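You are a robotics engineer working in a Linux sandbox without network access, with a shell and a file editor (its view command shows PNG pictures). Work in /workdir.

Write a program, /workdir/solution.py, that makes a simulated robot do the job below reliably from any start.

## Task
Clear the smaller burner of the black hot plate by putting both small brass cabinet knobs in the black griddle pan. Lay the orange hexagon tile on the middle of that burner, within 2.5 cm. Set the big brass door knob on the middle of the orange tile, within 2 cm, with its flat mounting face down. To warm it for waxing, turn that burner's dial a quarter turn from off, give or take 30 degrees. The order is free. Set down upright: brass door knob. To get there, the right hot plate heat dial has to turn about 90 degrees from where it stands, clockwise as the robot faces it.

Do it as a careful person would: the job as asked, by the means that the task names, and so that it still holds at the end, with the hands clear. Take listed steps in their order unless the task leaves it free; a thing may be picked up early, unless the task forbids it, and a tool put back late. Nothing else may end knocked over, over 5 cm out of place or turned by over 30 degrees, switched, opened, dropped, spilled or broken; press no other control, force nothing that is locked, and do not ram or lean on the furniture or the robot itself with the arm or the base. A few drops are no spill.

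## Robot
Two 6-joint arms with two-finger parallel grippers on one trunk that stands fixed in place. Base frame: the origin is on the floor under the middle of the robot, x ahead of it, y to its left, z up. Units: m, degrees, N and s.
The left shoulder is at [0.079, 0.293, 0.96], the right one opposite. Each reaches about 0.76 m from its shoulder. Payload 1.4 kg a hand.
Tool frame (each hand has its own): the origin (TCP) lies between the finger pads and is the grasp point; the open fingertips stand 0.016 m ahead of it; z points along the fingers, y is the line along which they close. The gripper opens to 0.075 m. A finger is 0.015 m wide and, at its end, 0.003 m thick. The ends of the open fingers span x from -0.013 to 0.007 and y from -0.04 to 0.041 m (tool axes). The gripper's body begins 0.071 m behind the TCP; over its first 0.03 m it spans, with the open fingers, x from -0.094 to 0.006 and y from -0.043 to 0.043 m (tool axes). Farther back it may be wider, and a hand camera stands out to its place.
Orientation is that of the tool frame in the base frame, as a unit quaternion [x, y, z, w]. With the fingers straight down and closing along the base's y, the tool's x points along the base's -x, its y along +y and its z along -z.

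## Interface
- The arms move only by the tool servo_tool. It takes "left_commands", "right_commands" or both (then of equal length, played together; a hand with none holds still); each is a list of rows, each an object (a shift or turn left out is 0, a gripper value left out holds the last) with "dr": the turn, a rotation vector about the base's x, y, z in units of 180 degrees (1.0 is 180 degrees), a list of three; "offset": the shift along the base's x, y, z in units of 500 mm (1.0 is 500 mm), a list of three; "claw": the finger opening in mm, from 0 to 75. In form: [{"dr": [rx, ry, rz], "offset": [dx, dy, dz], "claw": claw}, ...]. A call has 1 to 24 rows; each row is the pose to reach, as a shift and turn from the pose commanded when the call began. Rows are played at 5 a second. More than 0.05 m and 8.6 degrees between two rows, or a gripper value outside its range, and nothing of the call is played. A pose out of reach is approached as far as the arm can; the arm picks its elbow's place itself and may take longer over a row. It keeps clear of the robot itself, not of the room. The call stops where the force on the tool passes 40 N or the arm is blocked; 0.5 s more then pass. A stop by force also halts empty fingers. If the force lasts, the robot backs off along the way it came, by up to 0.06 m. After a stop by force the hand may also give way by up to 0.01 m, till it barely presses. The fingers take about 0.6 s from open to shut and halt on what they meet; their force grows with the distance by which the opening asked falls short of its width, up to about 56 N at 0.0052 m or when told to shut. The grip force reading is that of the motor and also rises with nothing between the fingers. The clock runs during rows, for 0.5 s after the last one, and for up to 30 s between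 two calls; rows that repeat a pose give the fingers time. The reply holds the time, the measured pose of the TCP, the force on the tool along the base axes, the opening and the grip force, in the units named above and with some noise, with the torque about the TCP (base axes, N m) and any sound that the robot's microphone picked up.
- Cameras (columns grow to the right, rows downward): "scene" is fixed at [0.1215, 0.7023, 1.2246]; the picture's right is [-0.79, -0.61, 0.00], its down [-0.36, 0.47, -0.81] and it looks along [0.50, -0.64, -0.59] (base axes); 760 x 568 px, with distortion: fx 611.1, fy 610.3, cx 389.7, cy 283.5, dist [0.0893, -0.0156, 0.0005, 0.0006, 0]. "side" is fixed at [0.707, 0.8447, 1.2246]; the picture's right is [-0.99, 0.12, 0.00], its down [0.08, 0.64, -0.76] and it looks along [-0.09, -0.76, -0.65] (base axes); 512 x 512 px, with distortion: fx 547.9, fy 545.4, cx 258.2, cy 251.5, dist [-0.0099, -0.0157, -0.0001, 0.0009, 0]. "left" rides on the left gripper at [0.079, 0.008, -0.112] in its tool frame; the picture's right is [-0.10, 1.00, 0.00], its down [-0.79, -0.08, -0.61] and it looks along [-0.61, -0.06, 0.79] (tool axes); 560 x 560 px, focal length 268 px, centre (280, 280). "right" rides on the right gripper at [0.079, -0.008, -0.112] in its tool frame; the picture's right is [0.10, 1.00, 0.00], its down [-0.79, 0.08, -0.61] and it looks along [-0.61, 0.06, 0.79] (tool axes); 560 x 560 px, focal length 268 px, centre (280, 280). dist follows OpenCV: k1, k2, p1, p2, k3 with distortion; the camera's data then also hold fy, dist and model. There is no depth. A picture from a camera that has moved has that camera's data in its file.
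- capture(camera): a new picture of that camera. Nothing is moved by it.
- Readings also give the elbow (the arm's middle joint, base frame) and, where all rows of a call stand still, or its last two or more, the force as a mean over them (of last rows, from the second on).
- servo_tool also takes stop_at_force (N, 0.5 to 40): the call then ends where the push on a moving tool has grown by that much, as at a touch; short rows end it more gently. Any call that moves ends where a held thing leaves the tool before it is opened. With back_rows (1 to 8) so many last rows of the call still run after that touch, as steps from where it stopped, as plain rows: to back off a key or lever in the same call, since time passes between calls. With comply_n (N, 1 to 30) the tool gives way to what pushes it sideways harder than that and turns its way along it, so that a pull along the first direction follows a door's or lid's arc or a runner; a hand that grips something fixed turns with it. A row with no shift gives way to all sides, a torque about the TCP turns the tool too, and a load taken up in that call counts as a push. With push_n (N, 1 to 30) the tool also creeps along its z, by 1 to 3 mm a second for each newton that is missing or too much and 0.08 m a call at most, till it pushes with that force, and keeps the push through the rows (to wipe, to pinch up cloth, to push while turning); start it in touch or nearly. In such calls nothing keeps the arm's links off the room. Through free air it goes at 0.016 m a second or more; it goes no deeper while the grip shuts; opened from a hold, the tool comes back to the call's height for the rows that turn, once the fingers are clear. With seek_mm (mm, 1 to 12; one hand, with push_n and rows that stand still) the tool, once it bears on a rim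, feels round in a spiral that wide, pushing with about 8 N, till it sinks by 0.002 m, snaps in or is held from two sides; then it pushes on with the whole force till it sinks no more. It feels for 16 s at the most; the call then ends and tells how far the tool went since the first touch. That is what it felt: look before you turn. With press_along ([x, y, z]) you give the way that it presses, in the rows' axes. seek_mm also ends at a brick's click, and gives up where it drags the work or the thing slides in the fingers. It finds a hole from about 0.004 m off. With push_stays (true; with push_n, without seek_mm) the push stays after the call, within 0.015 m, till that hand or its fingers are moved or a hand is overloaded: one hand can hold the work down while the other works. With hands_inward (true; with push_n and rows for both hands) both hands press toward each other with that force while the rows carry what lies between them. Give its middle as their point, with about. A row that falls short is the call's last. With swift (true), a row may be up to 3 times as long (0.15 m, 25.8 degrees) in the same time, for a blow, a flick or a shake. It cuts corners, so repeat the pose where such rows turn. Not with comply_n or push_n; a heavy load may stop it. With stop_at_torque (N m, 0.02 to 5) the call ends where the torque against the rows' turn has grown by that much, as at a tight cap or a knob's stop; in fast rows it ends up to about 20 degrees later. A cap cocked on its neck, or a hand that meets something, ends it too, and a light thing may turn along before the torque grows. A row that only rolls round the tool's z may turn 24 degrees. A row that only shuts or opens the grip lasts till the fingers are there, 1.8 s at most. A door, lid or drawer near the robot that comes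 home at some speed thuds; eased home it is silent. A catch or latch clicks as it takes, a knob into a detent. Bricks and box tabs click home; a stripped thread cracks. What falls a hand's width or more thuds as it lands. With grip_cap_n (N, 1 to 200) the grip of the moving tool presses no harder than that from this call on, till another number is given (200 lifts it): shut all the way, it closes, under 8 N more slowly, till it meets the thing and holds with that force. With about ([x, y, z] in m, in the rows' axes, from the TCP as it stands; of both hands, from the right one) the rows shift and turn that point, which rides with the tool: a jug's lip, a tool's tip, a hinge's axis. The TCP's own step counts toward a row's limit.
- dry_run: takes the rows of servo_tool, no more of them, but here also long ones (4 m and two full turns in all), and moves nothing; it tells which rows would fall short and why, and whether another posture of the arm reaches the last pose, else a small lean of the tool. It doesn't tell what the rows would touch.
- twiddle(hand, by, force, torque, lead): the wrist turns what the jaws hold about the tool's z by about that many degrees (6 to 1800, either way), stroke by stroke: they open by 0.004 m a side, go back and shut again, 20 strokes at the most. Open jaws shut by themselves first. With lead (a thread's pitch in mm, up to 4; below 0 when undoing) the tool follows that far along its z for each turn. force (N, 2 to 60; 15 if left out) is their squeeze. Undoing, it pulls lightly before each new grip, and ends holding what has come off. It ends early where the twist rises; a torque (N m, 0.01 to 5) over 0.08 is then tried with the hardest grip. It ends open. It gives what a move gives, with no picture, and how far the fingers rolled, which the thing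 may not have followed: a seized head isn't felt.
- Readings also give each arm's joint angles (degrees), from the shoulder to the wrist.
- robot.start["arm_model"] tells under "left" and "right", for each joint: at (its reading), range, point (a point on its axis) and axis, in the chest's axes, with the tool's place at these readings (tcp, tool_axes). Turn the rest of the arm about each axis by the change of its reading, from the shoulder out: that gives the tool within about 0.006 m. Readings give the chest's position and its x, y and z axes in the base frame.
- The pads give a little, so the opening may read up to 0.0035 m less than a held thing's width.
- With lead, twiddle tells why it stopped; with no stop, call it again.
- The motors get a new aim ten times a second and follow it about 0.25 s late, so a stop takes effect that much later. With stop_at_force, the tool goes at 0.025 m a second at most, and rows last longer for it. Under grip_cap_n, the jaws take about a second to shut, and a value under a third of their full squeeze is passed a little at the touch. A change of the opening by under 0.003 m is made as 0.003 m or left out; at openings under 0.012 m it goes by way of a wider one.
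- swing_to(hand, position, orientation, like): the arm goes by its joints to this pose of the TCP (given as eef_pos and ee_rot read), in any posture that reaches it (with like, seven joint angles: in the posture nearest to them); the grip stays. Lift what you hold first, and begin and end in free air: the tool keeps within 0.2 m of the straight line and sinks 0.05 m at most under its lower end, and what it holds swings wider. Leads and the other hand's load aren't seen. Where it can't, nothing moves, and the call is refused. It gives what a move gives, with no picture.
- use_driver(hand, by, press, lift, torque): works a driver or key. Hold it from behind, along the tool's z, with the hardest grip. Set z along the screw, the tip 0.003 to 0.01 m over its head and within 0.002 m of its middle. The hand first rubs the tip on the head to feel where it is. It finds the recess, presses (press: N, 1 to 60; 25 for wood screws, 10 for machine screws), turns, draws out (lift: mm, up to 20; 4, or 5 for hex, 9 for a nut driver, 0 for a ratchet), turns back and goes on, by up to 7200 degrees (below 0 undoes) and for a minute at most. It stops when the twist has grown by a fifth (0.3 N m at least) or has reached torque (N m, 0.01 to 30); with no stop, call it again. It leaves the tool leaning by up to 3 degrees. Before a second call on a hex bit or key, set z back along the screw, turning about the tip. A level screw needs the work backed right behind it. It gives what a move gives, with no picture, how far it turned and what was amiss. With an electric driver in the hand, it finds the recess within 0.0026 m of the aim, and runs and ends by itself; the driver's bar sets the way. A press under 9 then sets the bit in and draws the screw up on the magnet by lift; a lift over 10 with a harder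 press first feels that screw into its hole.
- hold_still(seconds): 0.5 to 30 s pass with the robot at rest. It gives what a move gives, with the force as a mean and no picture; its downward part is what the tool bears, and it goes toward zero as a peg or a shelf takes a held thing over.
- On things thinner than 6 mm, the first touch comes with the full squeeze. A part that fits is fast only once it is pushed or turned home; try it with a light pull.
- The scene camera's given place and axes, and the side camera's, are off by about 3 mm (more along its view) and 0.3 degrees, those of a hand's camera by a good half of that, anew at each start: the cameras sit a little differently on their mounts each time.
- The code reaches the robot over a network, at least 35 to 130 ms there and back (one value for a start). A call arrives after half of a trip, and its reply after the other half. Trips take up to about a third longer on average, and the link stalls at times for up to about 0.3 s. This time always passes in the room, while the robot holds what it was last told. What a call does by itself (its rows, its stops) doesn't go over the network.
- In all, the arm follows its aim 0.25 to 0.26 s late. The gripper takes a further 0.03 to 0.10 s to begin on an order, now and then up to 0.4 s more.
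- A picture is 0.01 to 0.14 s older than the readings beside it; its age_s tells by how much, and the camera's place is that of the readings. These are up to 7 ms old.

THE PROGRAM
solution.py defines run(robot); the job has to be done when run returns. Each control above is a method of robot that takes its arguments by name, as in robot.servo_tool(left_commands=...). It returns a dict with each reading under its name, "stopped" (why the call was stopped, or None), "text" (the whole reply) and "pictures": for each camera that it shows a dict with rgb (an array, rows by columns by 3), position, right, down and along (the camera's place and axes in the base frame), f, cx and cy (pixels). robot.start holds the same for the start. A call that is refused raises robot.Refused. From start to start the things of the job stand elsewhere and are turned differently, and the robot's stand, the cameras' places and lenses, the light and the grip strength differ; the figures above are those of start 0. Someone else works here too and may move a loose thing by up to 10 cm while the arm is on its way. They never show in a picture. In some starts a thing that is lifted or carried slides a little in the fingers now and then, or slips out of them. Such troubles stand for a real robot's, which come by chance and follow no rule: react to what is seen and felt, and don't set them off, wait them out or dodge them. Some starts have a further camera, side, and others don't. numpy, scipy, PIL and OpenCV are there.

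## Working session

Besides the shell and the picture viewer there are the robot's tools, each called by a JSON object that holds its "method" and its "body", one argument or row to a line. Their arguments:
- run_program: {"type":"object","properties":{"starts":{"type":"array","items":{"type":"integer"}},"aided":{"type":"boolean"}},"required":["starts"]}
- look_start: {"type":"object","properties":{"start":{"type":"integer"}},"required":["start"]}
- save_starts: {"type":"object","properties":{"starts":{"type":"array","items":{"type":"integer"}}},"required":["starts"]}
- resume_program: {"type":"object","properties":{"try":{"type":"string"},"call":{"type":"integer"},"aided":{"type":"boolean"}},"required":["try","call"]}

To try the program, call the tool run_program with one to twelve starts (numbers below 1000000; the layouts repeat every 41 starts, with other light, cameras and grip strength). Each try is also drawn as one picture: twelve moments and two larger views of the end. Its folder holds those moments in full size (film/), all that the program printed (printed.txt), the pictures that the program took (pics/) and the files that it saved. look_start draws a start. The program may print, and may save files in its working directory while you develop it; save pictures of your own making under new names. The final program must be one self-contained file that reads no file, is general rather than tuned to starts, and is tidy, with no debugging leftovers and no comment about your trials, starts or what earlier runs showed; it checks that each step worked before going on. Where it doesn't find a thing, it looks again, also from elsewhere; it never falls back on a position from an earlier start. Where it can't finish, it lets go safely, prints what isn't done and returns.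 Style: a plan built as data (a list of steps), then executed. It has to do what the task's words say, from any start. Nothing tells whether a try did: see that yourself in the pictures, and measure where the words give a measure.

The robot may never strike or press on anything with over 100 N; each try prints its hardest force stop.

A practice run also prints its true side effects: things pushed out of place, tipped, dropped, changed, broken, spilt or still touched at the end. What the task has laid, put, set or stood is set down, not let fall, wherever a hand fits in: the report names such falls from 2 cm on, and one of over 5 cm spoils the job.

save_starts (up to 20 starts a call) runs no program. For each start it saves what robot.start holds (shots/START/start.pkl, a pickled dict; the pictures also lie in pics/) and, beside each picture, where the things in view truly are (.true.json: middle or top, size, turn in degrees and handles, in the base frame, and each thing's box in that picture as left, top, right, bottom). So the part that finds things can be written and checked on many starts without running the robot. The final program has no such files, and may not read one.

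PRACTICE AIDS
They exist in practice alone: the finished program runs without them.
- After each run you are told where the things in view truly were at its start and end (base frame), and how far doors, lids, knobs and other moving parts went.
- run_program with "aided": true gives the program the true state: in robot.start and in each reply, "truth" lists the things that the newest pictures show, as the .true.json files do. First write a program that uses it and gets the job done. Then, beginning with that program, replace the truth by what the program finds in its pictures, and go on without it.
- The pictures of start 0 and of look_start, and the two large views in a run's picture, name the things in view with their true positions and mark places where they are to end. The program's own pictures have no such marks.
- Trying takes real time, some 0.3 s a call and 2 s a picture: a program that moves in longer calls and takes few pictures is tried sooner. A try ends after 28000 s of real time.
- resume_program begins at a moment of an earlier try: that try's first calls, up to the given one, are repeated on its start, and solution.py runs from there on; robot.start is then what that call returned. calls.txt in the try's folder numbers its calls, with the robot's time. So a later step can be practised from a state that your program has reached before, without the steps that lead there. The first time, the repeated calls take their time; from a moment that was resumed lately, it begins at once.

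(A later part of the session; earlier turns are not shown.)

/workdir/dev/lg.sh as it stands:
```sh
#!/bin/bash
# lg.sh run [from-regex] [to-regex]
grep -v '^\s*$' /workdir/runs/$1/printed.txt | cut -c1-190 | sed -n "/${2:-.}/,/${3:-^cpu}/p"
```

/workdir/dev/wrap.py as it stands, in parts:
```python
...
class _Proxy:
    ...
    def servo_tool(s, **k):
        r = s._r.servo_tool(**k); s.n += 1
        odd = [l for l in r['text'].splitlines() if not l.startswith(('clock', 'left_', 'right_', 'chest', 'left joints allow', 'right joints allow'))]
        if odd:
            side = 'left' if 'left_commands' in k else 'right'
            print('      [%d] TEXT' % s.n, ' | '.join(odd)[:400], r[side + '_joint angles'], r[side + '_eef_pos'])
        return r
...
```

```bash
cd /workdir/dev; sed -i "s/if not l.startswith(('clock', 'left_', 'right_', 'chest', 'left joints allow', 'right joints allow'))\]/if not l.startswith(('clock', 'left_', 'right_', 'chest', 'left joints allow', 'right joints allow', 'stops so far'))]/" wrap.py; sed -i "s/^grep -v '^\\\\s\*\$' /grep -vE '^\\\\s*\$|TEXT stops so far: [0-9]+, the hardest at [0-9]+ N \\\\[' /" lg.sh; cat lg.sh; ./lg.sh 035_start103 'Next: both' 'Next: the tile drawn' | cut -c1-250 | head -32;  ./lg.sh 035_start105 'Next: one' 'Next: the tile drawn' | cut -c1-170 | grep -v "settle"
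```

```text
#!/bin/bash
# lg.sh run [from-regex] [to-regex]
grep -vE '^\s*$|TEXT stops so far: [0-9]+, the hardest at [0-9]+ N \[' /workdir/runs/$1/printed.txt | cut -c1-190 | sed -n "/${2:-.}/,/${3:-^cpu}/p"
Next: both cabinet knobs in the pan
   [33] travel left c1.9 h-27 p32 i0 err [ 0.  -0.  -0.4]
   [34] aim second cabinet knob e[0.5 0.3 0.6] shift [-0.9  0.2 -1.8] off [ 0.6  1.6 -1.8  4.1 -0.6 -0.2]
   [36] update 0.18 False [ 0.6  1.8 -1.6  4.3 -0.7 -0.1]
   [36] aim second cabinet knob e[0.4 0.3 0.6] shift [-1.3 -0.7 -6.9] off [ 0.6  1.8 -1.6  4.3 -0.7 -0.1]
Trouble: the left arm fell short
      [38] TEXT left hand out of reach, approached as far as the arm can: row 1 (row 1: the arm is stretched; short by 0.0 m and 8.0 degrees) [27.8, 107.6, 0.0, 25.0, -20.6, 89.7, -0.1] [0.6
   [38] grip [70.] 0.0703 err [ -5.3   7.  -10.1] F [4.4, -2.4, -4.7]
Trouble: the left arm fell short
   [40] grip [75.] 0.0749 err [-4.7  2.6 -1.6] F [2.5, -2.7, -4.3]
Next: both cabinet knobs in the pan
   [41] travel left c1.9 h-27 p32 i0 err [-3.7  4.4  1.7]
   [42] aim second cabinet knob e[0.5 0.3 0.6] shift [-1.1  0.3 -2.2] off [ 0.5  1.6 -1.8  4.2 -0.6 -0.2]
   [44] update 0.23 False [ 0.6  1.5 -1.8  4.1 -0.7 -0.1]
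   [44] aim second cabinet knob e[0.6 0.3 0.6] shift [-0.5 -0.4 -1.5] off [ 0.6  1.5 -1.8  4.1 -0.7 -0.1]
   [49] settle [ 2.6 -0.8 -0.2] sag [-0.   2.9 -6.7  3.7  0.3  0. ]
   [50] grip [36.   6.5] 0.0371 err [-0.8  1.2 -0.6] F [3.1, -1.9, -3.3]
   [54] settle [ 1.2  0.2 -1.9] sag [-0.   3.7 -7.9  4.2  0.2  0. ]
   [55] grip [32.   6.5] 0.0329 err [0.8 0.9 0.8] F [3.3, -3.0, -3.3]
   [56] grip [28.   6.5] 0.029 err [0.5 0.9 0.8] F [-2.5, 1.0, 1.5]
   [57] grip [24.   6.5] 0.0276 err [0.5 0.6 0.9] F [1.2, 0.2, 0.3]
   [58] grip [ 0. 18.] 0.0276 err [0.9 0.7 0.8] F [6.9, -4.9, -0.7]
   [59] took second cabinet knob [ 2.7 -0.  16. ] w 0.0276 err [ 1.   1.  -5.4]
   [60] travel left c0.0 h-10 p32 i0 err [10.7  0.3 -7.6]
      [61] TRUE cabinet knob [0.599, 0.199, 0.553] -164.0 1
   [61] held [ 2.7 -0.  16. ] -> [ 3.  -0.  16.5] turn [-0.  1.  0.] before e[-1.8  5.7 -2.3] after e[-1.5  5.7 -2.8] w 0.0276
   [66] settle [-1.2 -0.7  1.2] sag [-0.3  0.8 -1.4  0.2 -0.   0. ]
   [68] grip [50.] 0.0497 err [ 0.3  1.  -0.5] F [0.1, 0.2, -0.4]
      [71] TRUE cabinet knob [0.588, 0.202, 0.532] -164.0 0
   [73] observe ['left', 'scene', 'side'] tile e[-0.5 -0.3  1. ] door e[-0.6  0.2  0. ] firs e[ 0.2  0.5 -0. ] seco e[ 0.7  0.7 -0. ]
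Next: the tile drawn over an edge
Next: one cabinet knob in the pan
   [12] travel left c0.3 h10 p90 i13 err [1.9 0.1 0.5]
   [13] travel right c0.0 h23 p56 i0 err [-1.1  0.8 -1.5]
   [14] aim first cabinet knob e[1.  0.4 0.5] shift [-0.6 -1.6 -1.3] off [-0.4  1.2 -0.9 -1.2  1.1 -2.3]
   [16] aim first cabinet knob e[1.2 0.6 0.3] shift [-0.  -2.  -1.5] off [-0.3  1.2 -1.  -1.3  1.1 -2.3]
   [19] grip [36.   6.5] 0.0352 err [-2.3 -1.5 -2.9] F [-8.9, -3.3, 5.7]
   [24] grip [32.   6.5] 0.0312 err [0.8 0.8 0.9] F [1.3, 0.8, -0.4]
   [25] grip [28.   6.5] 0.0276 err [0.7 1.1 0.8] F [0.8, 0.1, 0.1]
   [26] grip [24.   6.5] 0.0276 err [0.9 0.7 0.8] F [0.9, -0.2, 0.3]
   [27] grip [ 0. 18.] 0.0272 err [0.7 1.  0.8] F [0.7, 0.5, 0.4]
   [28] took first cabinet knob [ 0.3 -0.   9.8] w 0.0268 err [-1.7 -1.  -3.2]
   [29] travel right c0.0 h41 p56 i0 err [-0.   0.7  0.3]
      [30] TRUE cabinet knob [0.435, 0.023, 0.469] -163.0 1
   [30] held [ 0.3 -0.   9.8] -> [ 9.3  0.  10.8] turn [-0.  3. -0.] before e[ 3.   9.5 10.9] after e[-2.2  5.   5. ] w 0.0268
   [33] grip [50.] 0.0498 err [6.8 4.  6.6] F [0.4, 0.3, 1.1]
      [36] TRUE cabinet knob [0.443, 0.031, 0.452] -163.0 0
   [38] observe ['right', 'scene', 'side'] tile e[-0.1 -0.8  0.4] door e[0.7 1.6 0. ] firs e[0.3 1.4 0.5] seco e[0.9 1.  0.5]
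Next: one cabinet knob in the pan
   [40] travel right c0.1 h-10 p90 i12 err [ 0.9 -0.7  0.8]
   [42] travel left c0.0 h-35 p56 i0 err [-0.5  1.3 -2.3]
   [43] aim first cabinet knob e[0.1 1.6 0.4] shift [-0.2 -1.9  1.1] off [ 0.9  0.2 -0.1 -2.3  1.4  0.8]
   [45] aim first cabinet knob e[0.1 1.5 0.5] shift [ 0.3 -1.1  1.4] off [ 0.9  0.2 -0.2 -2.2  1.4  0.9]
   [48] grip [36.   6.5] 0.035 err [-1.   1.3 -0.6] F [-0.2, -0.3, -1.4]
   [51] grip [32.   6.5] 0.031 err [-0.5  1.2 -0.8] F [-0.4, -0.1, -1.8]
   [52] grip [28.   6.5] 0.0292 err [-0.8  0.9 -0.7] F [1.0, -0.7, -0.6]
   [53] grip [24.   6.5] 0.0292 err [-0.8  0.9 -0.7] F [1.4, -1.4, 0.1]
   [54] grip [ 0. 18.] 0.0288 err [-0.9  0.9 -0.7] F [2.4, -1.5, -0.3]
   [55] took first cabinet knob [-2.5 -0.   9.9] w 0.0288 err [-1.8  1.9 -1.7]
      [56] TEXT stopped in row 6 (left hand): the held thing left the tool; the commanded pose is now the measured one [35.6, 73.1, 0.0, 97.8, -22.3, 91.3, 0.9] [0.4344, 
Trouble: the left arm was stopped: stopped in row 6 (left hand): the held thing left the tool; the commanded pose is now the measured one
   [59] travel left c0.0 h-30 p70 i312 err [-1.  -0.3 -0.3]
      [60] TRUE cabinet knob [0.45, 0.029, 0.452] -125.0 0
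   [60] update 0.69 True [ 0.5  0.1  0.2 -2.4  1.5  0.7]
   [62] observe ['left', 'scene', 'side'] tile e[ 0.7 -0.6  0.4] door e[0.9 0.2 0. ] firs e[0.4 0.  0.5] seco e[ 0.6 -0.4  0.5]
Next: one cabinet knob in the pan
   [63] travel left c0.0 h-35 p56 i0 err [-0.2  1.3 -0. ]
   [64] aim first cabinet knob e[0.3 0.1 0.4] shift [ 0.  -1.5  1. ] off [ 0.7  0.3 -0.6 -1.8  1.4  0.7]
   [66] aim first cabinet knob e[0.3 0.  0.4] shift [ 0.  -1.5  1.5] off [ 0.8  0.3 -0.7 -1.6  1.4  0.8]
   [68] grip [36.   6.5] 0.036 err [ 0.3 -0.4  0.4] F [0.7, -0.3, -1.1]
   [69] grip [32.   6.5] 0.032 err [0.5 0.1 0.6] F [0.9, -0.4, -1.2]
   [70] grip [28.   6.5] 0.0294 err [0.5 0.  0.6] F [0.2, -0.7, -0.5]
   [71] grip [24.   6.5] 0.0294 err [0.5 0.  0.6] F [-1.1, 0.3, -0.5]
   [72] grip [ 0. 18.] 0.0292 err [0.5 0.  0.6] F [1.1, -0.5, 1.0]
   [73] took first cabinet knob [ 0.1 -0.  10. ] w 0.0292 err [-1.5  0.8 -1.8]
      [74] TEXT stopped in row 15 (left hand): the held thing left the tool; the commanded pose is now the measured one [19.3, 84.6, 0.0, 63.6, -0.7, 91.4, 0.8] [0.585, 0
Trouble: the left arm was stopped: stopped in row 15 (left hand): the held thing left the tool; the commanded pose is now the measured one
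   [77] travel left c0.0 h-30 p70 i312 err [-0.2 -0.   0.5]
      [78] TRUE cabinet knob [0.575, 0.11, 0.532] -107.0 0
   [78] update 0.70 True [ 0.8  0.1  0.  -2.2  1.5  0.7]
   [80] observe ['left', 'scene', 'side'] tile e[ 0.5 -1.1  0.3] door e[1.2 1.3 0. ] firs e[ 0.2  0.2 -0. ] seco e[0.4 0.2 0.5]
Next: both cabinet knobs in the pan
   [82] travel left c0.3 h10 p90 i13 err [-1.7 -0.5 -2.5]
   [84] travel right c1.4 h22 p32 i0 err [ 1.2 -0.5 -1.1]
   [85] update 0.23 False [-0.4  1.2 -1.  -0.9  1.1 -2.4]
   [85] aim second cabinet knob e[0.7 0.2 0.7] shift [ 0.7 -1.9 -0.2] off [-0.4  1.2 -1.  -0.9  1.1 -2.4]
   [87] update 0.26 False [-0.4  1.2 -1.  -0.9  1.1 -2.4]
   [87] aim second cabinet knob e[0.7 0.2 0.7] shift [ 1.3 -2.7 -0.1] off [-0.4  1.2 -1.  -0.9  1.1 -2.4]
   [93] grip [36.   6.5] 0.0368 err [-2.6 -1.5 -3.7] F [3.8, 0.9, -4.0]
   [96] grip [32.   6.5] 0.0312 err [-0.6  0.1 -0.3] F [-7.1, -3.2, 6.6]
   [97] grip [28.   6.5] 0.0276 err [ 0.1 -0.   0.6] F [0.3, 0.1, -0.1]
   [98] grip [24.   6.5] 0.0276 err [0.3 0.4 1. ] F [1.6, 0.3, 0.3]
   [99] grip [ 0. 18.] 0.0272 err [0.1 0.5 0.8] F [-4.9, -2.3, 2.4]
   [100] took second cabinet knob [ 0.8 -0.  14.4] w 0.0272 err [-2.2 -1.7 -3.9]
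   [101] travel right c0.0 h41 p32 i0 err [-0.7 -0.2  3.2]
      [102] TRUE cabinet knob [0.436, 0.024, 0.482] -162.0 1
   [102] held [ 0.8 -0.  14.4] -> [-1.7 -0.  14.4] turn [ -0. -10.   0.] before e[ 0.2  4.5 -0.7] after e[1.1 5.3 1.5] w 0.0272
   [106] grip [50.] 0.0502 err [ 2.3 -0.3  0.9] F [0.7, 0.6, -1.5]
      [109] TRUE cabinet knob [0.436, 0.026, 0.452] -162.0 0
   [111] observe ['right', 'scene', 'side'] tile e[ 0.  -0.2  0.5] door e[0.8 1.3 0. ] firs e[-0.2  0.7 -0. ] seco e[-0.8  1.4  0.5]
Next: both cabinet knobs in the pan
   [113] travel right c0.1 h-10 p90 i12 err [ 1.1 -0.3 -0.4]
   [115] travel left c0.0 h-36 p56 i0 err [-1.8  0.4 -3.3]
   [116] aim second cabinet knob e[-0.8  1.4  0.5] shift [ 0.1 -2.   1.4] off [ 0.9  0.2 -0.3 -1.9  1.6  0.9]
   [118] aim second cabinet knob e[-0.7  1.3  0.6] shift [ 0.3 -1.1  1.4] off [ 1.   0.2 -0.4 -1.8  1.6  1. ]
   [120] grip [36.   6.5] 0.035 err [-1.1  0.7 -0.9] F [-0.1, -1.3, 0.6]
   [122] grip [32.   6.5] 0.031 err [-0.4 -0.3 -0. ] F [-0.5, -0.5, -0.4]
   [123] grip [28.   6.5] 0.0288 err [-0.5 -0.3 -0. ] F [-0.3, 0.6, -0.2]
   [124] grip [24.   6.5] 0.0288 err [-0.5 -0.3 -0. ] F [-0.2, 0.9, 0.2]
   [125] grip [ 0. 18.] 0.0286 err [-0.5 -0.4 -0. ] F [-0.9, 0.2, 0.9]
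   [126] took second cabinet knob [-1.5  0.   9.5] w 0.0286 err [-0.7  0.7 -1.1]
   [127] travel left c0.0 h-13 p56 i0 err [-1.9  1.7  0.4]
      [128] TRUE cabinet knob [0.592, 0.175, 0.557] -134.0 2
   [128] held [-1.5  0.   9.5] -> [-0.2  0.   6.1] turn [-0.  8.  0.] before e[ 0.6  3.6 -0.4] after e[-2.3  4.3  1.6] w 0.0284
   [133] grip [50.] 0.0502 err [ 2.9 -0.2  3.1] F [1.1, 0.1, -0.2]
      [136] TRUE cabinet knob [0.601, 0.176, 0.532] -134.0 0
   [138] observe ['left', 'scene', 'side'] tile e[ 0.1 -0.8  0.6] door e[1.3 1.2 0. ] firs e[ 2.  1. -0.] seco e[ 0.8  0.4 -0. ]
Next: the tile drawn over an edge
```

```bash
cd /workdir/dev && cat mk.sh && ./mk.sh && wc -l p*.py wrap.py ../solution.py
```

```text
#!/bin/bash
cd /workdir/dev; cat p[1-9].py > ../solution.py; [ "$1" = clean ] || cat wrap.py >> ../solution.py; python -m pyflakes ../solution.py 2>/dev/null; python -c "import ast;ast.parse(open('/workdir/solution.py').read())"; wc -l ../solution.py
1799 ../solution.py
   115 p1.py
   180 p2.py
    79 p3.py
   161 p4.py
   206 p5.py
   167 p6.py
   334 p7.py
   219 p8.py
   260 p9.py
     2 pm.py
    30 pv.py
    10 pv2.py
    18 pv3.py
     9 pv4.py
    11 pv5.py
    16 pv6.py
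    12 pv7.py
    17 pv8.py
    26 pv9.py
    78 wrap.py
  1799 ../solution.py
  3749 total
```

```bash
cd /workdir/dev && cat p1.py p2.py p3.py p4.py
```

```text
"""Clear the small burner, lay the tile on it, stand the door knob on the tile and turn the burner's dial.

Lengths are in metres and angles in degrees. Positions are in the robot's base frame unless said otherwise.
"""
from contextlib import suppress
from dataclasses import dataclass, replace

import cv2
import numpy as np
from scipy.spatial.transform import Rotation

X, Y, Z = np.eye(3)


class Trouble(Exception):
    """A step did not go as planned."""


# ---------------------------------------------------------------- geometry and arm kinematics

SIDES = {"left": 1, "right": -1}
UPPER_ARM, FOREARM, WRIST_LINK, WRIST_KINK = 0.264, 0.2522, 0.074, 13.76
WRIST_TO_TCP = np.array([0.044, 0.0, 0.1663])
JOINT_LOW = np.array([-100.0, -85.0, 7.0, -86.0, -86.0, -116.0])
JOINT_HIGH = np.array([100.0, 116.5, 135.0, 86.0, 86.0, 116.0])


def turn(axis, degrees):
    """Rotation matrices about axis 0, 1 or 2, one for each angle."""
    angle = np.radians(degrees)
    matrix = np.zeros(np.shape(angle) + (3, 3))
    i, j = (axis + 1) % 3, (axis + 2) % 3
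    matrix[..., axis, axis] = 1
    matrix[..., i, i] = matrix[..., j, j] = np.cos(angle)
    matrix[..., j, i] = np.sin(angle)
    matrix[..., i, j] = -np.sin(angle)
    return matrix


def spin(vector):
    """The rotation matrix of a rotation vector in degrees."""
    return Rotation.from_rotvec(vector, degrees=True).as_matrix()


def spin_between(start, end):
    """The rotation vector in degrees that turns the axes start into the axes end."""
    return Rotation.from_matrix(end @ np.swapaxes(start, -1, -2)).as_rotvec(degrees=True)


def attitude(heading, pitch, roll=0.0):
    """Tool axes for fingers that point along heading, pitch below level; at roll 0 they close level."""
    return turn(2, heading) @ turn(1, 90 + np.asarray(pitch)) @ turn(2, roll)


def level(heading):
    return turn(2, heading)[..., 0]


def heading_of(vector):
    return np.degrees(np.arctan2(vector[..., 1], vector[..., 0]))


def square_to(vector):
    """Two unit vectors at right angles to a vector and to each other."""
    return np.linalg.svd([vector])[2][1:]


def flat_distance(a, b):
    return np.linalg.norm((np.asarray(a) - b)[..., :2], axis=-1)


def arm_base(side):
    return np.array([0.06, 0.3 * SIDES[side], 0.96])


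def skeleton(base, joints):
    """Shoulder, elbow, first wrist joint, second wrist joint and the tool's axes."""
    swivel, lift, bend, nod, wag, roll = np.moveaxis(np.asarray(joints, float), -1, 0)
    plane = turn(2, swivel)
    hand = plane @ turn(1, lift + bend + WRIST_KINK + nod)
    shoulder = base + 0.02 * plane[..., 0]
    elbow = shoulder + UPPER_ARM * (plane @ turn(1, lift))[..., 2]
    wrist = elbow + FOREARM * (plane @ turn(1, lift + bend))[..., 2]
    return shoulder, elbow, wrist, wrist + WRIST_LINK * hand[..., 2], hand @ turn(0, wag) @ turn(2, roll)


def forward(base, joints):
    """The TCP and the tool's axes at these joint angles."""
    *_, wrist, axes = skeleton(base, joints)
    return wrist + axes @ WRIST_TO_TCP, axes


def inverse(base, tcp, axes, offset):
    """The joint angles that come nearest to tool poses, and how much farther the arm could reach (below 0: too far).

    The joints' ranges are shifted by the offset.
    """
    wrist = tcp - axes @ WRIST_TO_TCP - base
    swivel = heading_of(wrist)
    rest = turn(2, -swivel) @ axes
    slope = np.arctan2(rest[..., 0, 2], rest[..., 2, 2]) % (2 * np.pi)
    wag = -np.arcsin(np.clip(rest[..., 1, 2], -1, 1))
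    roll = np.arctan2(rest[..., 1, 0], rest[..., 1, 1])
    out = np.hypot(wrist[..., 0], wrist[..., 1]) - 0.02 - WRIST_LINK * np.sin(slope)
    up = wrist[..., 2] - WRIST_LINK * np.cos(slope)
    span, aim = np.hypot(out, up), np.arctan2(out, up) % (2 * np.pi)
    lowest, straightest = np.radians([JOINT_HIGH[1] + offset[1], JOINT_LOW[2] + offset[2]])
    bend = np.arccos(np.clip((span ** 2 - UPPER_ARM ** 2 - FOREARM ** 2) / (2 * UPPER_ARM * FOREARM), -1, np.cos(straightest)))
    lift = aim - np.arctan2(FOREARM * np.sin(bend), UPPER_ARM + FOREARM * np.cos(bend))
    beyond_elbow = out - UPPER_ARM * np.sin(lowest), up - UPPER_ARM * np.cos(lowest)
    bend = np.where(lift > lowest, np.arctan2(*beyond_elbow) % (2 * np.pi) - lowest, bend)
    lift = np.minimum(lift, lowest)
    nod = slope - lift - bend - np.radians(WRIST_KINK)
    spare = np.where(aim > lowest, FOREARM - np.hypot(*beyond_elbow), UPPER_ARM + FOREARM - span)
    return np.stack([swivel, *np.degrees([lift, bend, nod, wag, roll])], -1), spare


# ---------------------------------------------------------------- pictures

NEAR, FAR, ALL_ROUND = 1, -1, 0
DARK, BRIGHT, EITHER = 1, -1, 0
SHAPE_DOUBT, MARK_DOUBT = 0.0012, 0.003


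class View:
    """A picture without lens distortion, its camera's place (eye) and axes (right, down, along as columns)."""

    def __init__(self, picture):
        self.focal = np.array([picture["f"], picture.get("fy", picture["f"])])
        self.middle = np.array([picture["cx"], picture["cy"]]) - 0.5
        lens = np.array([[self.focal[0], 0, self.middle[0]], [0, self.focal[1], self.middle[1]], [0, 0, 1]])
        dist = np.array(picture.get("dist", np.zeros(5)), float)
        rgb = np.ascontiguousarray(picture["rgb"][..., :3], np.uint8)
        self.size = np.array(rgb.shape[1::-1])
        inside = cv2.undistort(np.full(rgb.shape[:2], 255, np.uint8), lens, dist) // 250
        self.free = cv2.erode(inside, np.ones((7, 7), np.uint8), borderValue=0)
        self.eye = np.array(picture["position"], float)
        self.axes = Rotation.from_matrix(np.transpose([picture["right"], picture["down"], picture["along"]])).as_matrix()
        rgb = cv2.GaussianBlur(cv2.undistort(rgb, lens, dist).astype(np.float32), (0, 0), 0.6)
        self.tone = np.sqrt(rgb.mean(-1) + 4)
        self.colours, self.blue = self.colour_maps(rgb); self.rgb = rgb
        self.plain = (1 - sum(self.colours.values())) * (rgb.max(-1) < 240)

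    @staticmethod
    def colour_maps(rgb):
        """How surely each pixel is brass or orange, and how surely blue, once the light's colour cast is taken out."""
        high = rgb.max(-1)
        grey = (high < 245) & (high - rgb.min(-1) < 0.33 * high)
        white = rgb[grey & (high >= np.percentile(high[grey], 75))].mean(0)
        red, green, blue = np.moveaxis(rgb / white, -1, 0)
        warm = np.clip(((red - blue) / (red + 0.08) - 0.16) / 0.24, 0, 1)
        yellow = np.clip(((green - blue) / np.maximum(red - blue, 0.01) - 0.42) / 0.14, 0, 1)
        colours = {"brass": warm * yellow * (green < 1.05 * red), "orange": warm * (1 - yellow) * (green > 0.3 * red)}
        return colours, np.clip(((blue - red) / (blue + 0.08) - 0.08) / 0.3, 0, 1)

    def pixels(self, points, eye=None, axes=None):
        """Where points show; those behind the camera land far outside the picture."""
        local = (points - (self.eye if eye is None else eye)) @ (self.axes if axes is None else axes)
        depth = local[..., 2:]
        return np.where(depth > 0.01, local[..., :2] / np.maximum(depth, 0.01) * self.focal + self.middle, -1e4)

    def rays(self, pixels):
        flat = (pixels - self.middle) / self.focal
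        return np.concatenate([flat, np.ones_like(flat[..., :1])], -1) @ self.axes.T

    def at_height(self, pixel, height):
        ray = self.rays(pixel)
        return self.eye + ray * (height - self.eye[2]) / min(ray[2], -1e-3)

    def sample(self, image, pixels):
        """The image at these pixels; beyond the picture its border, which is never free."""
        column, row = np.moveaxis(np.clip(np.rint(pixels), 0, self.size - 1).astype(int), -1, 0)
        return image[row, column]

    def cover(self, points):
        """Leave out what the convex hull of these points hides."""
        pixels = self.pixels(points)
        pixels = pixels[np.abs(pixels).max(-1) < 9e3]
        if len(pixels) > 2:
            cv2.fillConvexPoly(self.free, cv2.convexHull(pixels.astype(np.int32)), 0)

    def edge_field(self, blur):
        """For each pixel the way toward the brighter side, and the edge's way without that sign (angle doubled)."""
        grey = cv2.GaussianBlur(self.tone, (0, 0), 1.0)
        slope = (cv2.Sobel(grey, -1, 1, 0) + 1j * cv2.Sobel(grey, -1, 0, 1)) / 8
        way = slope / (np.abs(slope) + 1e-6)
        crest = cv2.Canny(np.int16(slope.real * 1000), np.int16(slope.imag * 1000), 60, 120, L2gradient=True) > 0
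        strength = np.minimum(np.abs(slope), 0.5) * crest * self.free
        parts = np.stack([way * strength, way ** 2 * strength], -1).astype(np.complex64)
        return cv2.GaussianBlur(parts.view(np.float32), (0, 0), blur).view(np.complex64)

    def nearest_edges(self, marks, reach):
        """How far the best edge lies outside each traced mark, in pixels, and how much it counts."""
        steps = np.arange(-reach - 1, reach + 1.01, 0.5)
        pixels, outward, contrast = marks[:, None, :2], marks[:, None, 2:4], marks[:, 4:5]
        profile = 0
        for shift in (-2, 0, 2):
            places = (pixels + steps[:, None] * outward + shift * outward[..., ::-1] * [-1, 1]).astype(np.float32)
            profile = profile + cv2.remap(self.tone, places, None, cv2.INTER_LINEAR, borderMode=cv2.BORDER_REPLICATE) / 3
        rise = profile[:, 2:] - profile[:, :-2]
        rise = np.where(contrast == EITHER, np.abs(rise), rise * contrast)
        before, here, after = rise[:, :-2], rise[:, 1:-1], rise[:, 2:]
        merit = here * (here >= before) * (here >= after) * np.exp(-0.5 * (steps[2:-2] / reach) ** 2)
        best = np.arange(len(marks)), merit.argmax(1)
        fine = 0.25 * (before[best] - after[best]) / np.minimum(before[best] - 2 * here[best] + after[best], -1e-6)
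        found = merit[best] > 0
        return steps[2:-2][best[1]] + fine * found, np.clip((here[best] - 0.12) / 0.4, 0, 1) * found


def grid(*axes):
    return np.stack(np.meshgrid(*axes, indexing="ij"), -1).reshape(-1, len(axes))


def circle(radius, height=0.0, count=16):
    return radius * level(np.arange(count) * 360 / count) + height * Z


def rectangle(front, back, right, left, height=0.0):
    return np.array([(front, right, height), (back, right, height), (back, left, height), (front, left, height)])


def placed(points, poses):
    """Points of a thing's own frame, for poses given as x, y, z and heading."""
    poses = np.asarray(poses, float)
    return points @ np.swapaxes(turn(2, poses[..., 3]), -1, -2) + poses[..., None, :3]


def outline(corners, shows=ALL_ROUND, inside=EITHER, spacing=0.01, closed=True):
    """Marks along a level polygon that runs anticlockwise.

    Each holds a point, one just ahead of it, on which side of the thing it shows and how the inside looks.
    """
    corners = np.asarray(corners, float)
    marks = []
    for start, end in list(zip(corners, np.roll(corners, -1, 0)))[:None if closed else -1]:
        length = np.linalg.norm(end - start)
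        count = max(int(length / spacing), 1)
        for part in (np.arange(count) + 0.5) / count:
            point = start + part * (end - start)
            marks.append([*point, *(point + 0.0005 * (end - start) / length), shows, inside])
    return np.array(marks)


def trace(marks, poses, view, eye=None, axes=None):
    """For each pose and mark: its pixel (far outside if hidden), the way outward, the inside's look, pixels a metre."""
    points, ahead = placed(marks[:, :3], poses), placed(marks[:, 3:6], poses)
    way, sight = ahead - points, (view.eye if eye is None else eye) - points
    shown = (way[..., 1] * sight[..., 0] - way[..., 0] * sight[..., 1]) * marks[:, 6] >= 0
    pixels = view.pixels(points, eye, axes)
    outward = (view.pixels(ahead, eye, axes) - pixels)[..., ::-1] * [-1, 1]
    outward /= np.linalg.norm(outward, axis=-1, keepdims=True) + 1e-9
    return np.dstack([np.where(shown[..., None], pixels, -1e4), outward, np.broadcast_to(marks[:, 7], shown.shape),
                      view.focal[0] / np.linalg.norm(sight, axis=-1)])


def edge_scores(views, draw, trials, blur):
    """For each trial, how well the marks that draw(view, trials) traces lie on edges."""
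    scores = np.zeros(len(trials))
    for view in views:
        ways = view.edge_field(blur)
        for batch in np.array_split(np.arange(len(trials)), len(trials) // 1000 + 1):
            marks = draw(view, trials[batch])
            back = marks[..., 2] - 1j * marks[..., 3]
            seen = view.sample(ways, marks[..., :2])
            match = np.where(marks[..., 4] == EITHER, seen[..., 1] * back ** 2, seen[..., 0] * back * marks[..., 4])
            scores[batch] += match.real.sum(-1)
    return scores


def fit_edges(views, draw, prior, spread, guess, reaches=(6, 4, 2.5, 2)):
    """Fit values, with a prior and its covariance, so that the traced marks lie on edges.

    Returns the values, their covariance, how many marks found an edge and how many were in sight.
    """
    values = np.array(guess, float)
    firmness = np.linalg.inv(spread)
    nudges = np.sqrt(np.diag(spread)) / 100
    for reach in reaches:
        found = [np.zeros((0, len(values) + 3))]
        for view in views:
            marks = draw(view, values + np.r_[[0 * nudges], np.diag(nudges)])
            marks = marks[:, view.sample(view.free, marks[..., :2]).all(0)]
            if marks.size:
                slopes = ((marks[1:, :, :2] - marks[0, :, :2]) * marks[0, :, 2:4]).sum(-1).T / nudges
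                found.append(np.column_stack([*view.nearest_edges(marks[0], reach + 1), marks[0, :, 5], slopes]))
        found = np.concatenate(found)
        misses, weights, scales, slopes = *found[:, :3].T, found[:, 3:]
        change = np.zeros(len(values))
        for width in np.maximum(reach / np.array([1, 2, 3, 3]), 1):
            trust = weights / (1 + ((misses - slopes @ change) / np.maximum(width, SHAPE_DOUBT * scales)) ** 2) ** 2
            pull = slopes.T * trust / (1 + (MARK_DOUBT * scales) ** 2)
            covariance = np.linalg.inv(pull @ slopes + firmness)
            change = covariance @ (pull @ misses + firmness @ (prior - values))
        values = values + change
    return values, covariance, trust.sum(), len(trust)


# ---------------------------------------------------------------- clearance

BEAM_MIDDLE, BEAM_HALF = np.array([0.0, 0.0, 0.824]), np.array([0.15, 0.42, 0.028])


def hand_balls(opening):
    """Balls (x, y, z, radius; tool axes) that cover the hand, its camera first, with the room they should keep."""
    body = [(0.086, 0.0, -0.122, 0.021), (0.02, 0.0, -0.12, 0.01), (0.05, 0.0, -0.12, 0.01)]
    body += [(-0.044, 0.0, z, 0.036) for z in (-0.11, -0.15, -0.185)]
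    body += [(x, y, z, 0.005) for x in (0.006, -0.044, -0.094) for y in (-0.043, 0, 0.043) for z in (-0.071, -0.09)]
    finger = np.array([(x, y, 0.016 - back, 0.04 * back) for back in (0.0, 0.012, 0.025, 0.04, 0.058, 0.076)
                       for x in (0.006, -0.008 - back / 2, -0.008 - back) for y in (0, 0.003 + 0.28 * back)])
    finger[:, 1] += opening / 2
    return np.r_[body, finger, finger * [1, -1, 1, 1]]


@dataclass
class Solid:
    """An upright box (two half sizes), cylinder (one) or tube (with a hollow) that the arms keep clear of."""
    centre: np.ndarray
    half: tuple
    top: float
    heading: float = 0.0
    hollow: float = 0.0

    def rim_distance(self, points):
        """The level distance of points from the outline, below 0 inside."""
        local = (points - self.centre) @ turn(2, self.heading)[:, :2]
        if len(self.half) == 2:
            over = np.abs(local) - self.half
            return np.linalg.norm(np.maximum(over, 0), axis=-1) + np.minimum(over.max(-1), 0)
        radius = np.linalg.norm(local, axis=-1)
        return np.maximum(radius - self.half[0], self.hollow - radius) if self.hollow else radius - self.half[0]

    def distance(self, points):
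        aside, above = self.rim_distance(points), points[..., 2] - self.top
        return np.hypot(np.maximum(aside, 0), np.maximum(above, 0)) + np.minimum(np.maximum(aside, above), 0)


def arm_balls(base, joints, balls):
    """The middles and radii of the balls on the tool, then of those that cover the arm up to the elbow."""
    _, elbow, wrist, knuckle, axes = skeleton(base, joints)
    tool = (knuckle + axes @ WRIST_TO_TCP)[..., None, :] + balls[:, :3] @ np.swapaxes(axes, -1, -2)
    links = [(wrist + knuckle) / 2] + [wrist + (elbow - wrist) * part for part in np.linspace(0, 1, 5)]
    return np.concatenate([tool, np.stack(links, -2)], -2), np.r_[balls[:, 3], 0.045, 0.052, 0.04, 0.044, 0.052, 0.065]


def clearance(base, joints, balls, solids):
    """The least room between the arm, with these balls on its tool, and the solids."""
    points, radii = arm_balls(base, joints, balls)
    return np.min([(solid.distance(points) - radii).min(-1) for solid in solids], axis=0)


def body_clearance(base, joints, balls):
    """The least room to the beam that bears the arms, and between the hand's camera and the upper arm."""
    points, radii = arm_balls(base, joints, balls)
    beam = np.linalg.norm(np.maximum(np.abs(points - BEAM_MIDDLE) - BEAM_HALF, 0), axis=-1) - radii
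    shoulder, elbow = skeleton(base, joints)[:2]
    upper_arm = np.linalg.norm(np.linspace(shoulder, elbow, 9) - points[..., 0, :], axis=-1).min(0) - 0.058
    return np.minimum(beam.min(-1), upper_arm)


def support(solids, points):
    """The height of the highest solid under points."""
    return np.max([np.where(solid.rim_distance(points) < 0, solid.top, -1) for solid in solids], axis=0)


def even(solids, spots, radius):
    """Whether the support is at one height for that far round each spot."""
    return (support(solids, spots[:, None] + circle(radius)) == support(solids, spots)[:, None]).all(1)


def in_sight(points, eye, solids):
    """Which points none of the solids hides from an eye."""
    way = eye - points
    rays = points + np.arange(0.01, 0.3, 0.01)[:, None, None] / np.maximum(np.linalg.norm(way, axis=-1, keepdims=True), 0.3) * way
    return np.min([solid.distance(rays).min(0) for solid in solids], axis=0) > -0.002


# ---------------------------------------------------------------- driving an arm

FRICTION_LAG = np.array([0.2, 0.8, 0.35, 0.3, 0.22, 0.22])
STILL = np.array([0.3, 0.3, 0.3, 0.4, 0.4, 0.5])
SOFTNESS = np.array([0.8, 0.8, 0.6, 4.0, 4.0, 4.0])


class Arm:
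    """One arm, driven by its true joint angles and base: the read ones plus the errors that the pictures reveal."""

    def __init__(self, robot, side):
        self.robot, self.side = robot, side
        self.reply = robot.start
        self.base = self.read_base = arm_base(side)
        self.offset = np.zeros(6)
        self.sag = np.zeros(6)
        self.sense = np.zeros(6)
        self.load = 0.0
        self.body_gap = 0.014
        self.aim = self.read_pose()
        self.target = self.read_joints()

    def reading(self, name):
        return self.reply[f"{self.side}_{name}"]

    def read_pose(self):
        return np.array(self.reading("eef_pos")), Rotation.from_quat(self.reading("ee_rot")).as_matrix()

    def read_joints(self):
        angles, mirror = self.reading("joint angles"), -SIDES[self.side]
        return np.array([mirror * angles[0], angles[1], angles[3] - WRIST_KINK, angles[4],
                         mirror * (angles[5] - 90), mirror * angles[6]])

    def opening(self):
        return self.reading("gripper_width")

    def joints(self):
        return self.read_joints() + self.offset

    def pose(self):
        """Where the TCP and the tool's axes truly are."""
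        tcp, axes = self.read_pose()
        read_tcp, read_axes = forward(self.read_base, self.read_joints())
        true_tcp, true_axes = forward(self.base, self.joints())
        return tcp + true_tcp - read_tcp, true_axes @ read_axes.T @ axes

    def goal(self):
        """The pose that the arm was last sent to."""
        return forward(self.base, self.target + self.offset)

    def solve(self, tcp, axes):
        return inverse(self.base, tcp, axes, self.offset)[0]

    def room(self, joints, balls, solids):
        """The room that is left at these true joint angles. The robot guards its own body by the read ones."""
        return np.minimum(clearance(self.base, joints, balls, solids),
                          body_clearance(self.read_base, joints - self.offset, balls) - self.body_gap)

    def halted(self, why):
        """Take up the thread where the arm has got to, and give up the move."""
        self.target, self.sense = self.read_joints(), np.zeros(6)
        self.aim = forward(self.read_base, self.target + self.sag)
        raise Trouble(f"the {self.side} arm {why}")

    def short_rows(self, path):
        """The same path, with further rows where a step would be too long."""
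        path = np.r_[[self.target], path]
        tcp, axes = forward(self.read_base, path)
        lengths = np.maximum(np.linalg.norm(np.diff(tcp, axis=0), axis=1) / 0.036,
                             np.linalg.norm(spin_between(axes[:-1], axes[1:]), axis=1) / 7)
        return np.concatenate([np.linspace(start, end, int(length) + 2)[1:] for start, end, length in zip(path, path[1:], lengths)])

    def follow(self, path, claw=None, load=None, learn=True, **options):
        """Play true joint angles as rows, leading each joint by its friction, its sag and the load (N) taken on."""
        path, poses = self.short_rows(np.asarray(path) - self.offset), []
        loads = np.linspace(self.load, self.load if load is None else load, len(path) + 1)[1:]
        for target, self.load in zip(path, loads):
            self.sense = np.clip(self.sense + (target - self.target) / STILL, -1, 1)
            self.target = target
            levers = (forward(self.base, target + np.degrees(0.001) * np.eye(6))[0] - forward(self.base, target)[0])[:, 2] / 0.001
            droop = self.sag + self.load * levers * SOFTNESS
            command = target + droop + FRICTION_LAG * self.sense
            command[2] = max(command[2], JOINT_LOW[2] - 1)
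            command = np.clip(command, JOINT_LOW - 1.4, JOINT_HIGH + 1.4)
            poses.append(forward(self.read_base, command))
        for first in range(0, len(poses), 24):
            rows = [{"offset": ((tcp - self.aim[0]) / 0.5).tolist(), "dr": (spin_between(self.aim[1], axes) / 180).tolist()}
                    for tcp, axes in poses[first:first + 24]]
            if claw is not None:
                rows[0]["claw"] = float(claw) * 1000
            try:
                self.reply = self.robot.servo_tool(**{f"{self.side}_commands": rows}, **options)
            except self.robot.Refused as refusal:
                self.halted(f"may not move so: {refusal}")
            self.aim = poses[first + len(rows) - 1]
            if self.reply["stopped"]:
                self.halted(f"was stopped: {self.reply['stopped']}")
            if "would meet" in self.reply["text"]:
                self.body_gap += 0.008
                self.halted("came too near the robot itself")
            if np.linalg.norm(self.read_pose()[0] - self.aim[0]) > 0.05:
                self.halted("fell short")
        if learn:
            lag = command - self.read_joints() - droop
            slack = FRICTION_LAG * (1 - np.abs(self.sense))
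            surplus = lag - FRICTION_LAG * self.sense
            self.sag = self.sag + 0.5 * (surplus - np.clip(surplus, -slack, slack))

    def swing(self, *route, **options):
        """Go through these true joint angles, all joints in step."""
        path = []
        for start, end in zip([self.target + self.offset, *route], route):
            tcp, axes = forward(self.base, np.linspace(start, end, 21))
            rows = 20 * max(np.linalg.norm(np.diff(tcp, axis=0), axis=1).max() / 0.03,
                            np.linalg.norm(spin_between(axes[:-1], axes[1:]), axis=1).max() / 6.5)
            path.extend(start + eased(rows)[:, None] * (end - start))
        self.follow(path, **options)

    def straight(self, tcp, axes=None, step=0.008):
        """True joint angles along a straight line to a pose."""
        start, start_axes = self.goal()
        twist = np.zeros(3) if axes is None else spin_between(start_axes, axes)
        parts = eased(max(np.linalg.norm(tcp - start) / step, np.linalg.norm(twist) / 4))[:, None]
        return self.solve(start + parts * (tcp - start), spin(parts * twist) @ start_axes)

    def glide(self, tcp, axes=None, step=0.008, **options):
        self.follow(self.straight(tcp, axes, step), **options)

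    def settle(self, tcp, axes, tolerance=0.0015, limit=0.03, tries=4):
        """Take out what is left of the error, mostly with the light joints. Returns the last error."""
        for _ in range(tries):
            now, now_axes = self.pose()
            if np.linalg.norm(tcp - now) < tolerance:
                break
            if np.linalg.norm(tcp - now) > limit:
                raise Trouble(f"the {self.side} hand did not get to its place")
            joints = self.joints()
            still, still_axes = forward(self.base, joints)
            moved, moved_axes = forward(self.base, joints + 0.1 * np.eye(6))
            effect = np.c_[(moved - still) * 1000, spin_between(still_axes, moved_axes) * 0.6].T * 10
            error = np.r_[(tcp - now) * 1000, spin_between(now_axes, axes) * 0.6]
            effort = np.diag([0.6, 2.0, 0.6, 0.3, 0.3, 0.2])
            change = np.linalg.lstsq(np.r_[effect, effort], np.r_[error, np.zeros(6)], rcond=None)[0]
            change = np.clip(change, -2.5, 2.5)
            self.target = self.read_joints()
            self.follow(joints + [[0.5], [1.0]] * change)
        return tcp - self.pose()[0]

    def grip(self, opening, force=200):
        """Move the fingers alone. The joints lose their lead, as they would creep on after it."""
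        self.sense = np.zeros(6)
        self.follow([self.target + self.offset] * 4, claw=opening, learn=False, grip_cap_n=force)


def eased(rows):
    """Parts of a move, from just above 0 to 1, that slow down toward the end; none is longer than 1 / rows."""
    count = int(rows * 1.2) + 2
    speed = np.minimum(np.arange(count, 0, -1) / 3, 1) * np.minimum(np.arange(1, count + 1) / 2, 1)
    return np.cumsum(speed) / speed.sum()
```

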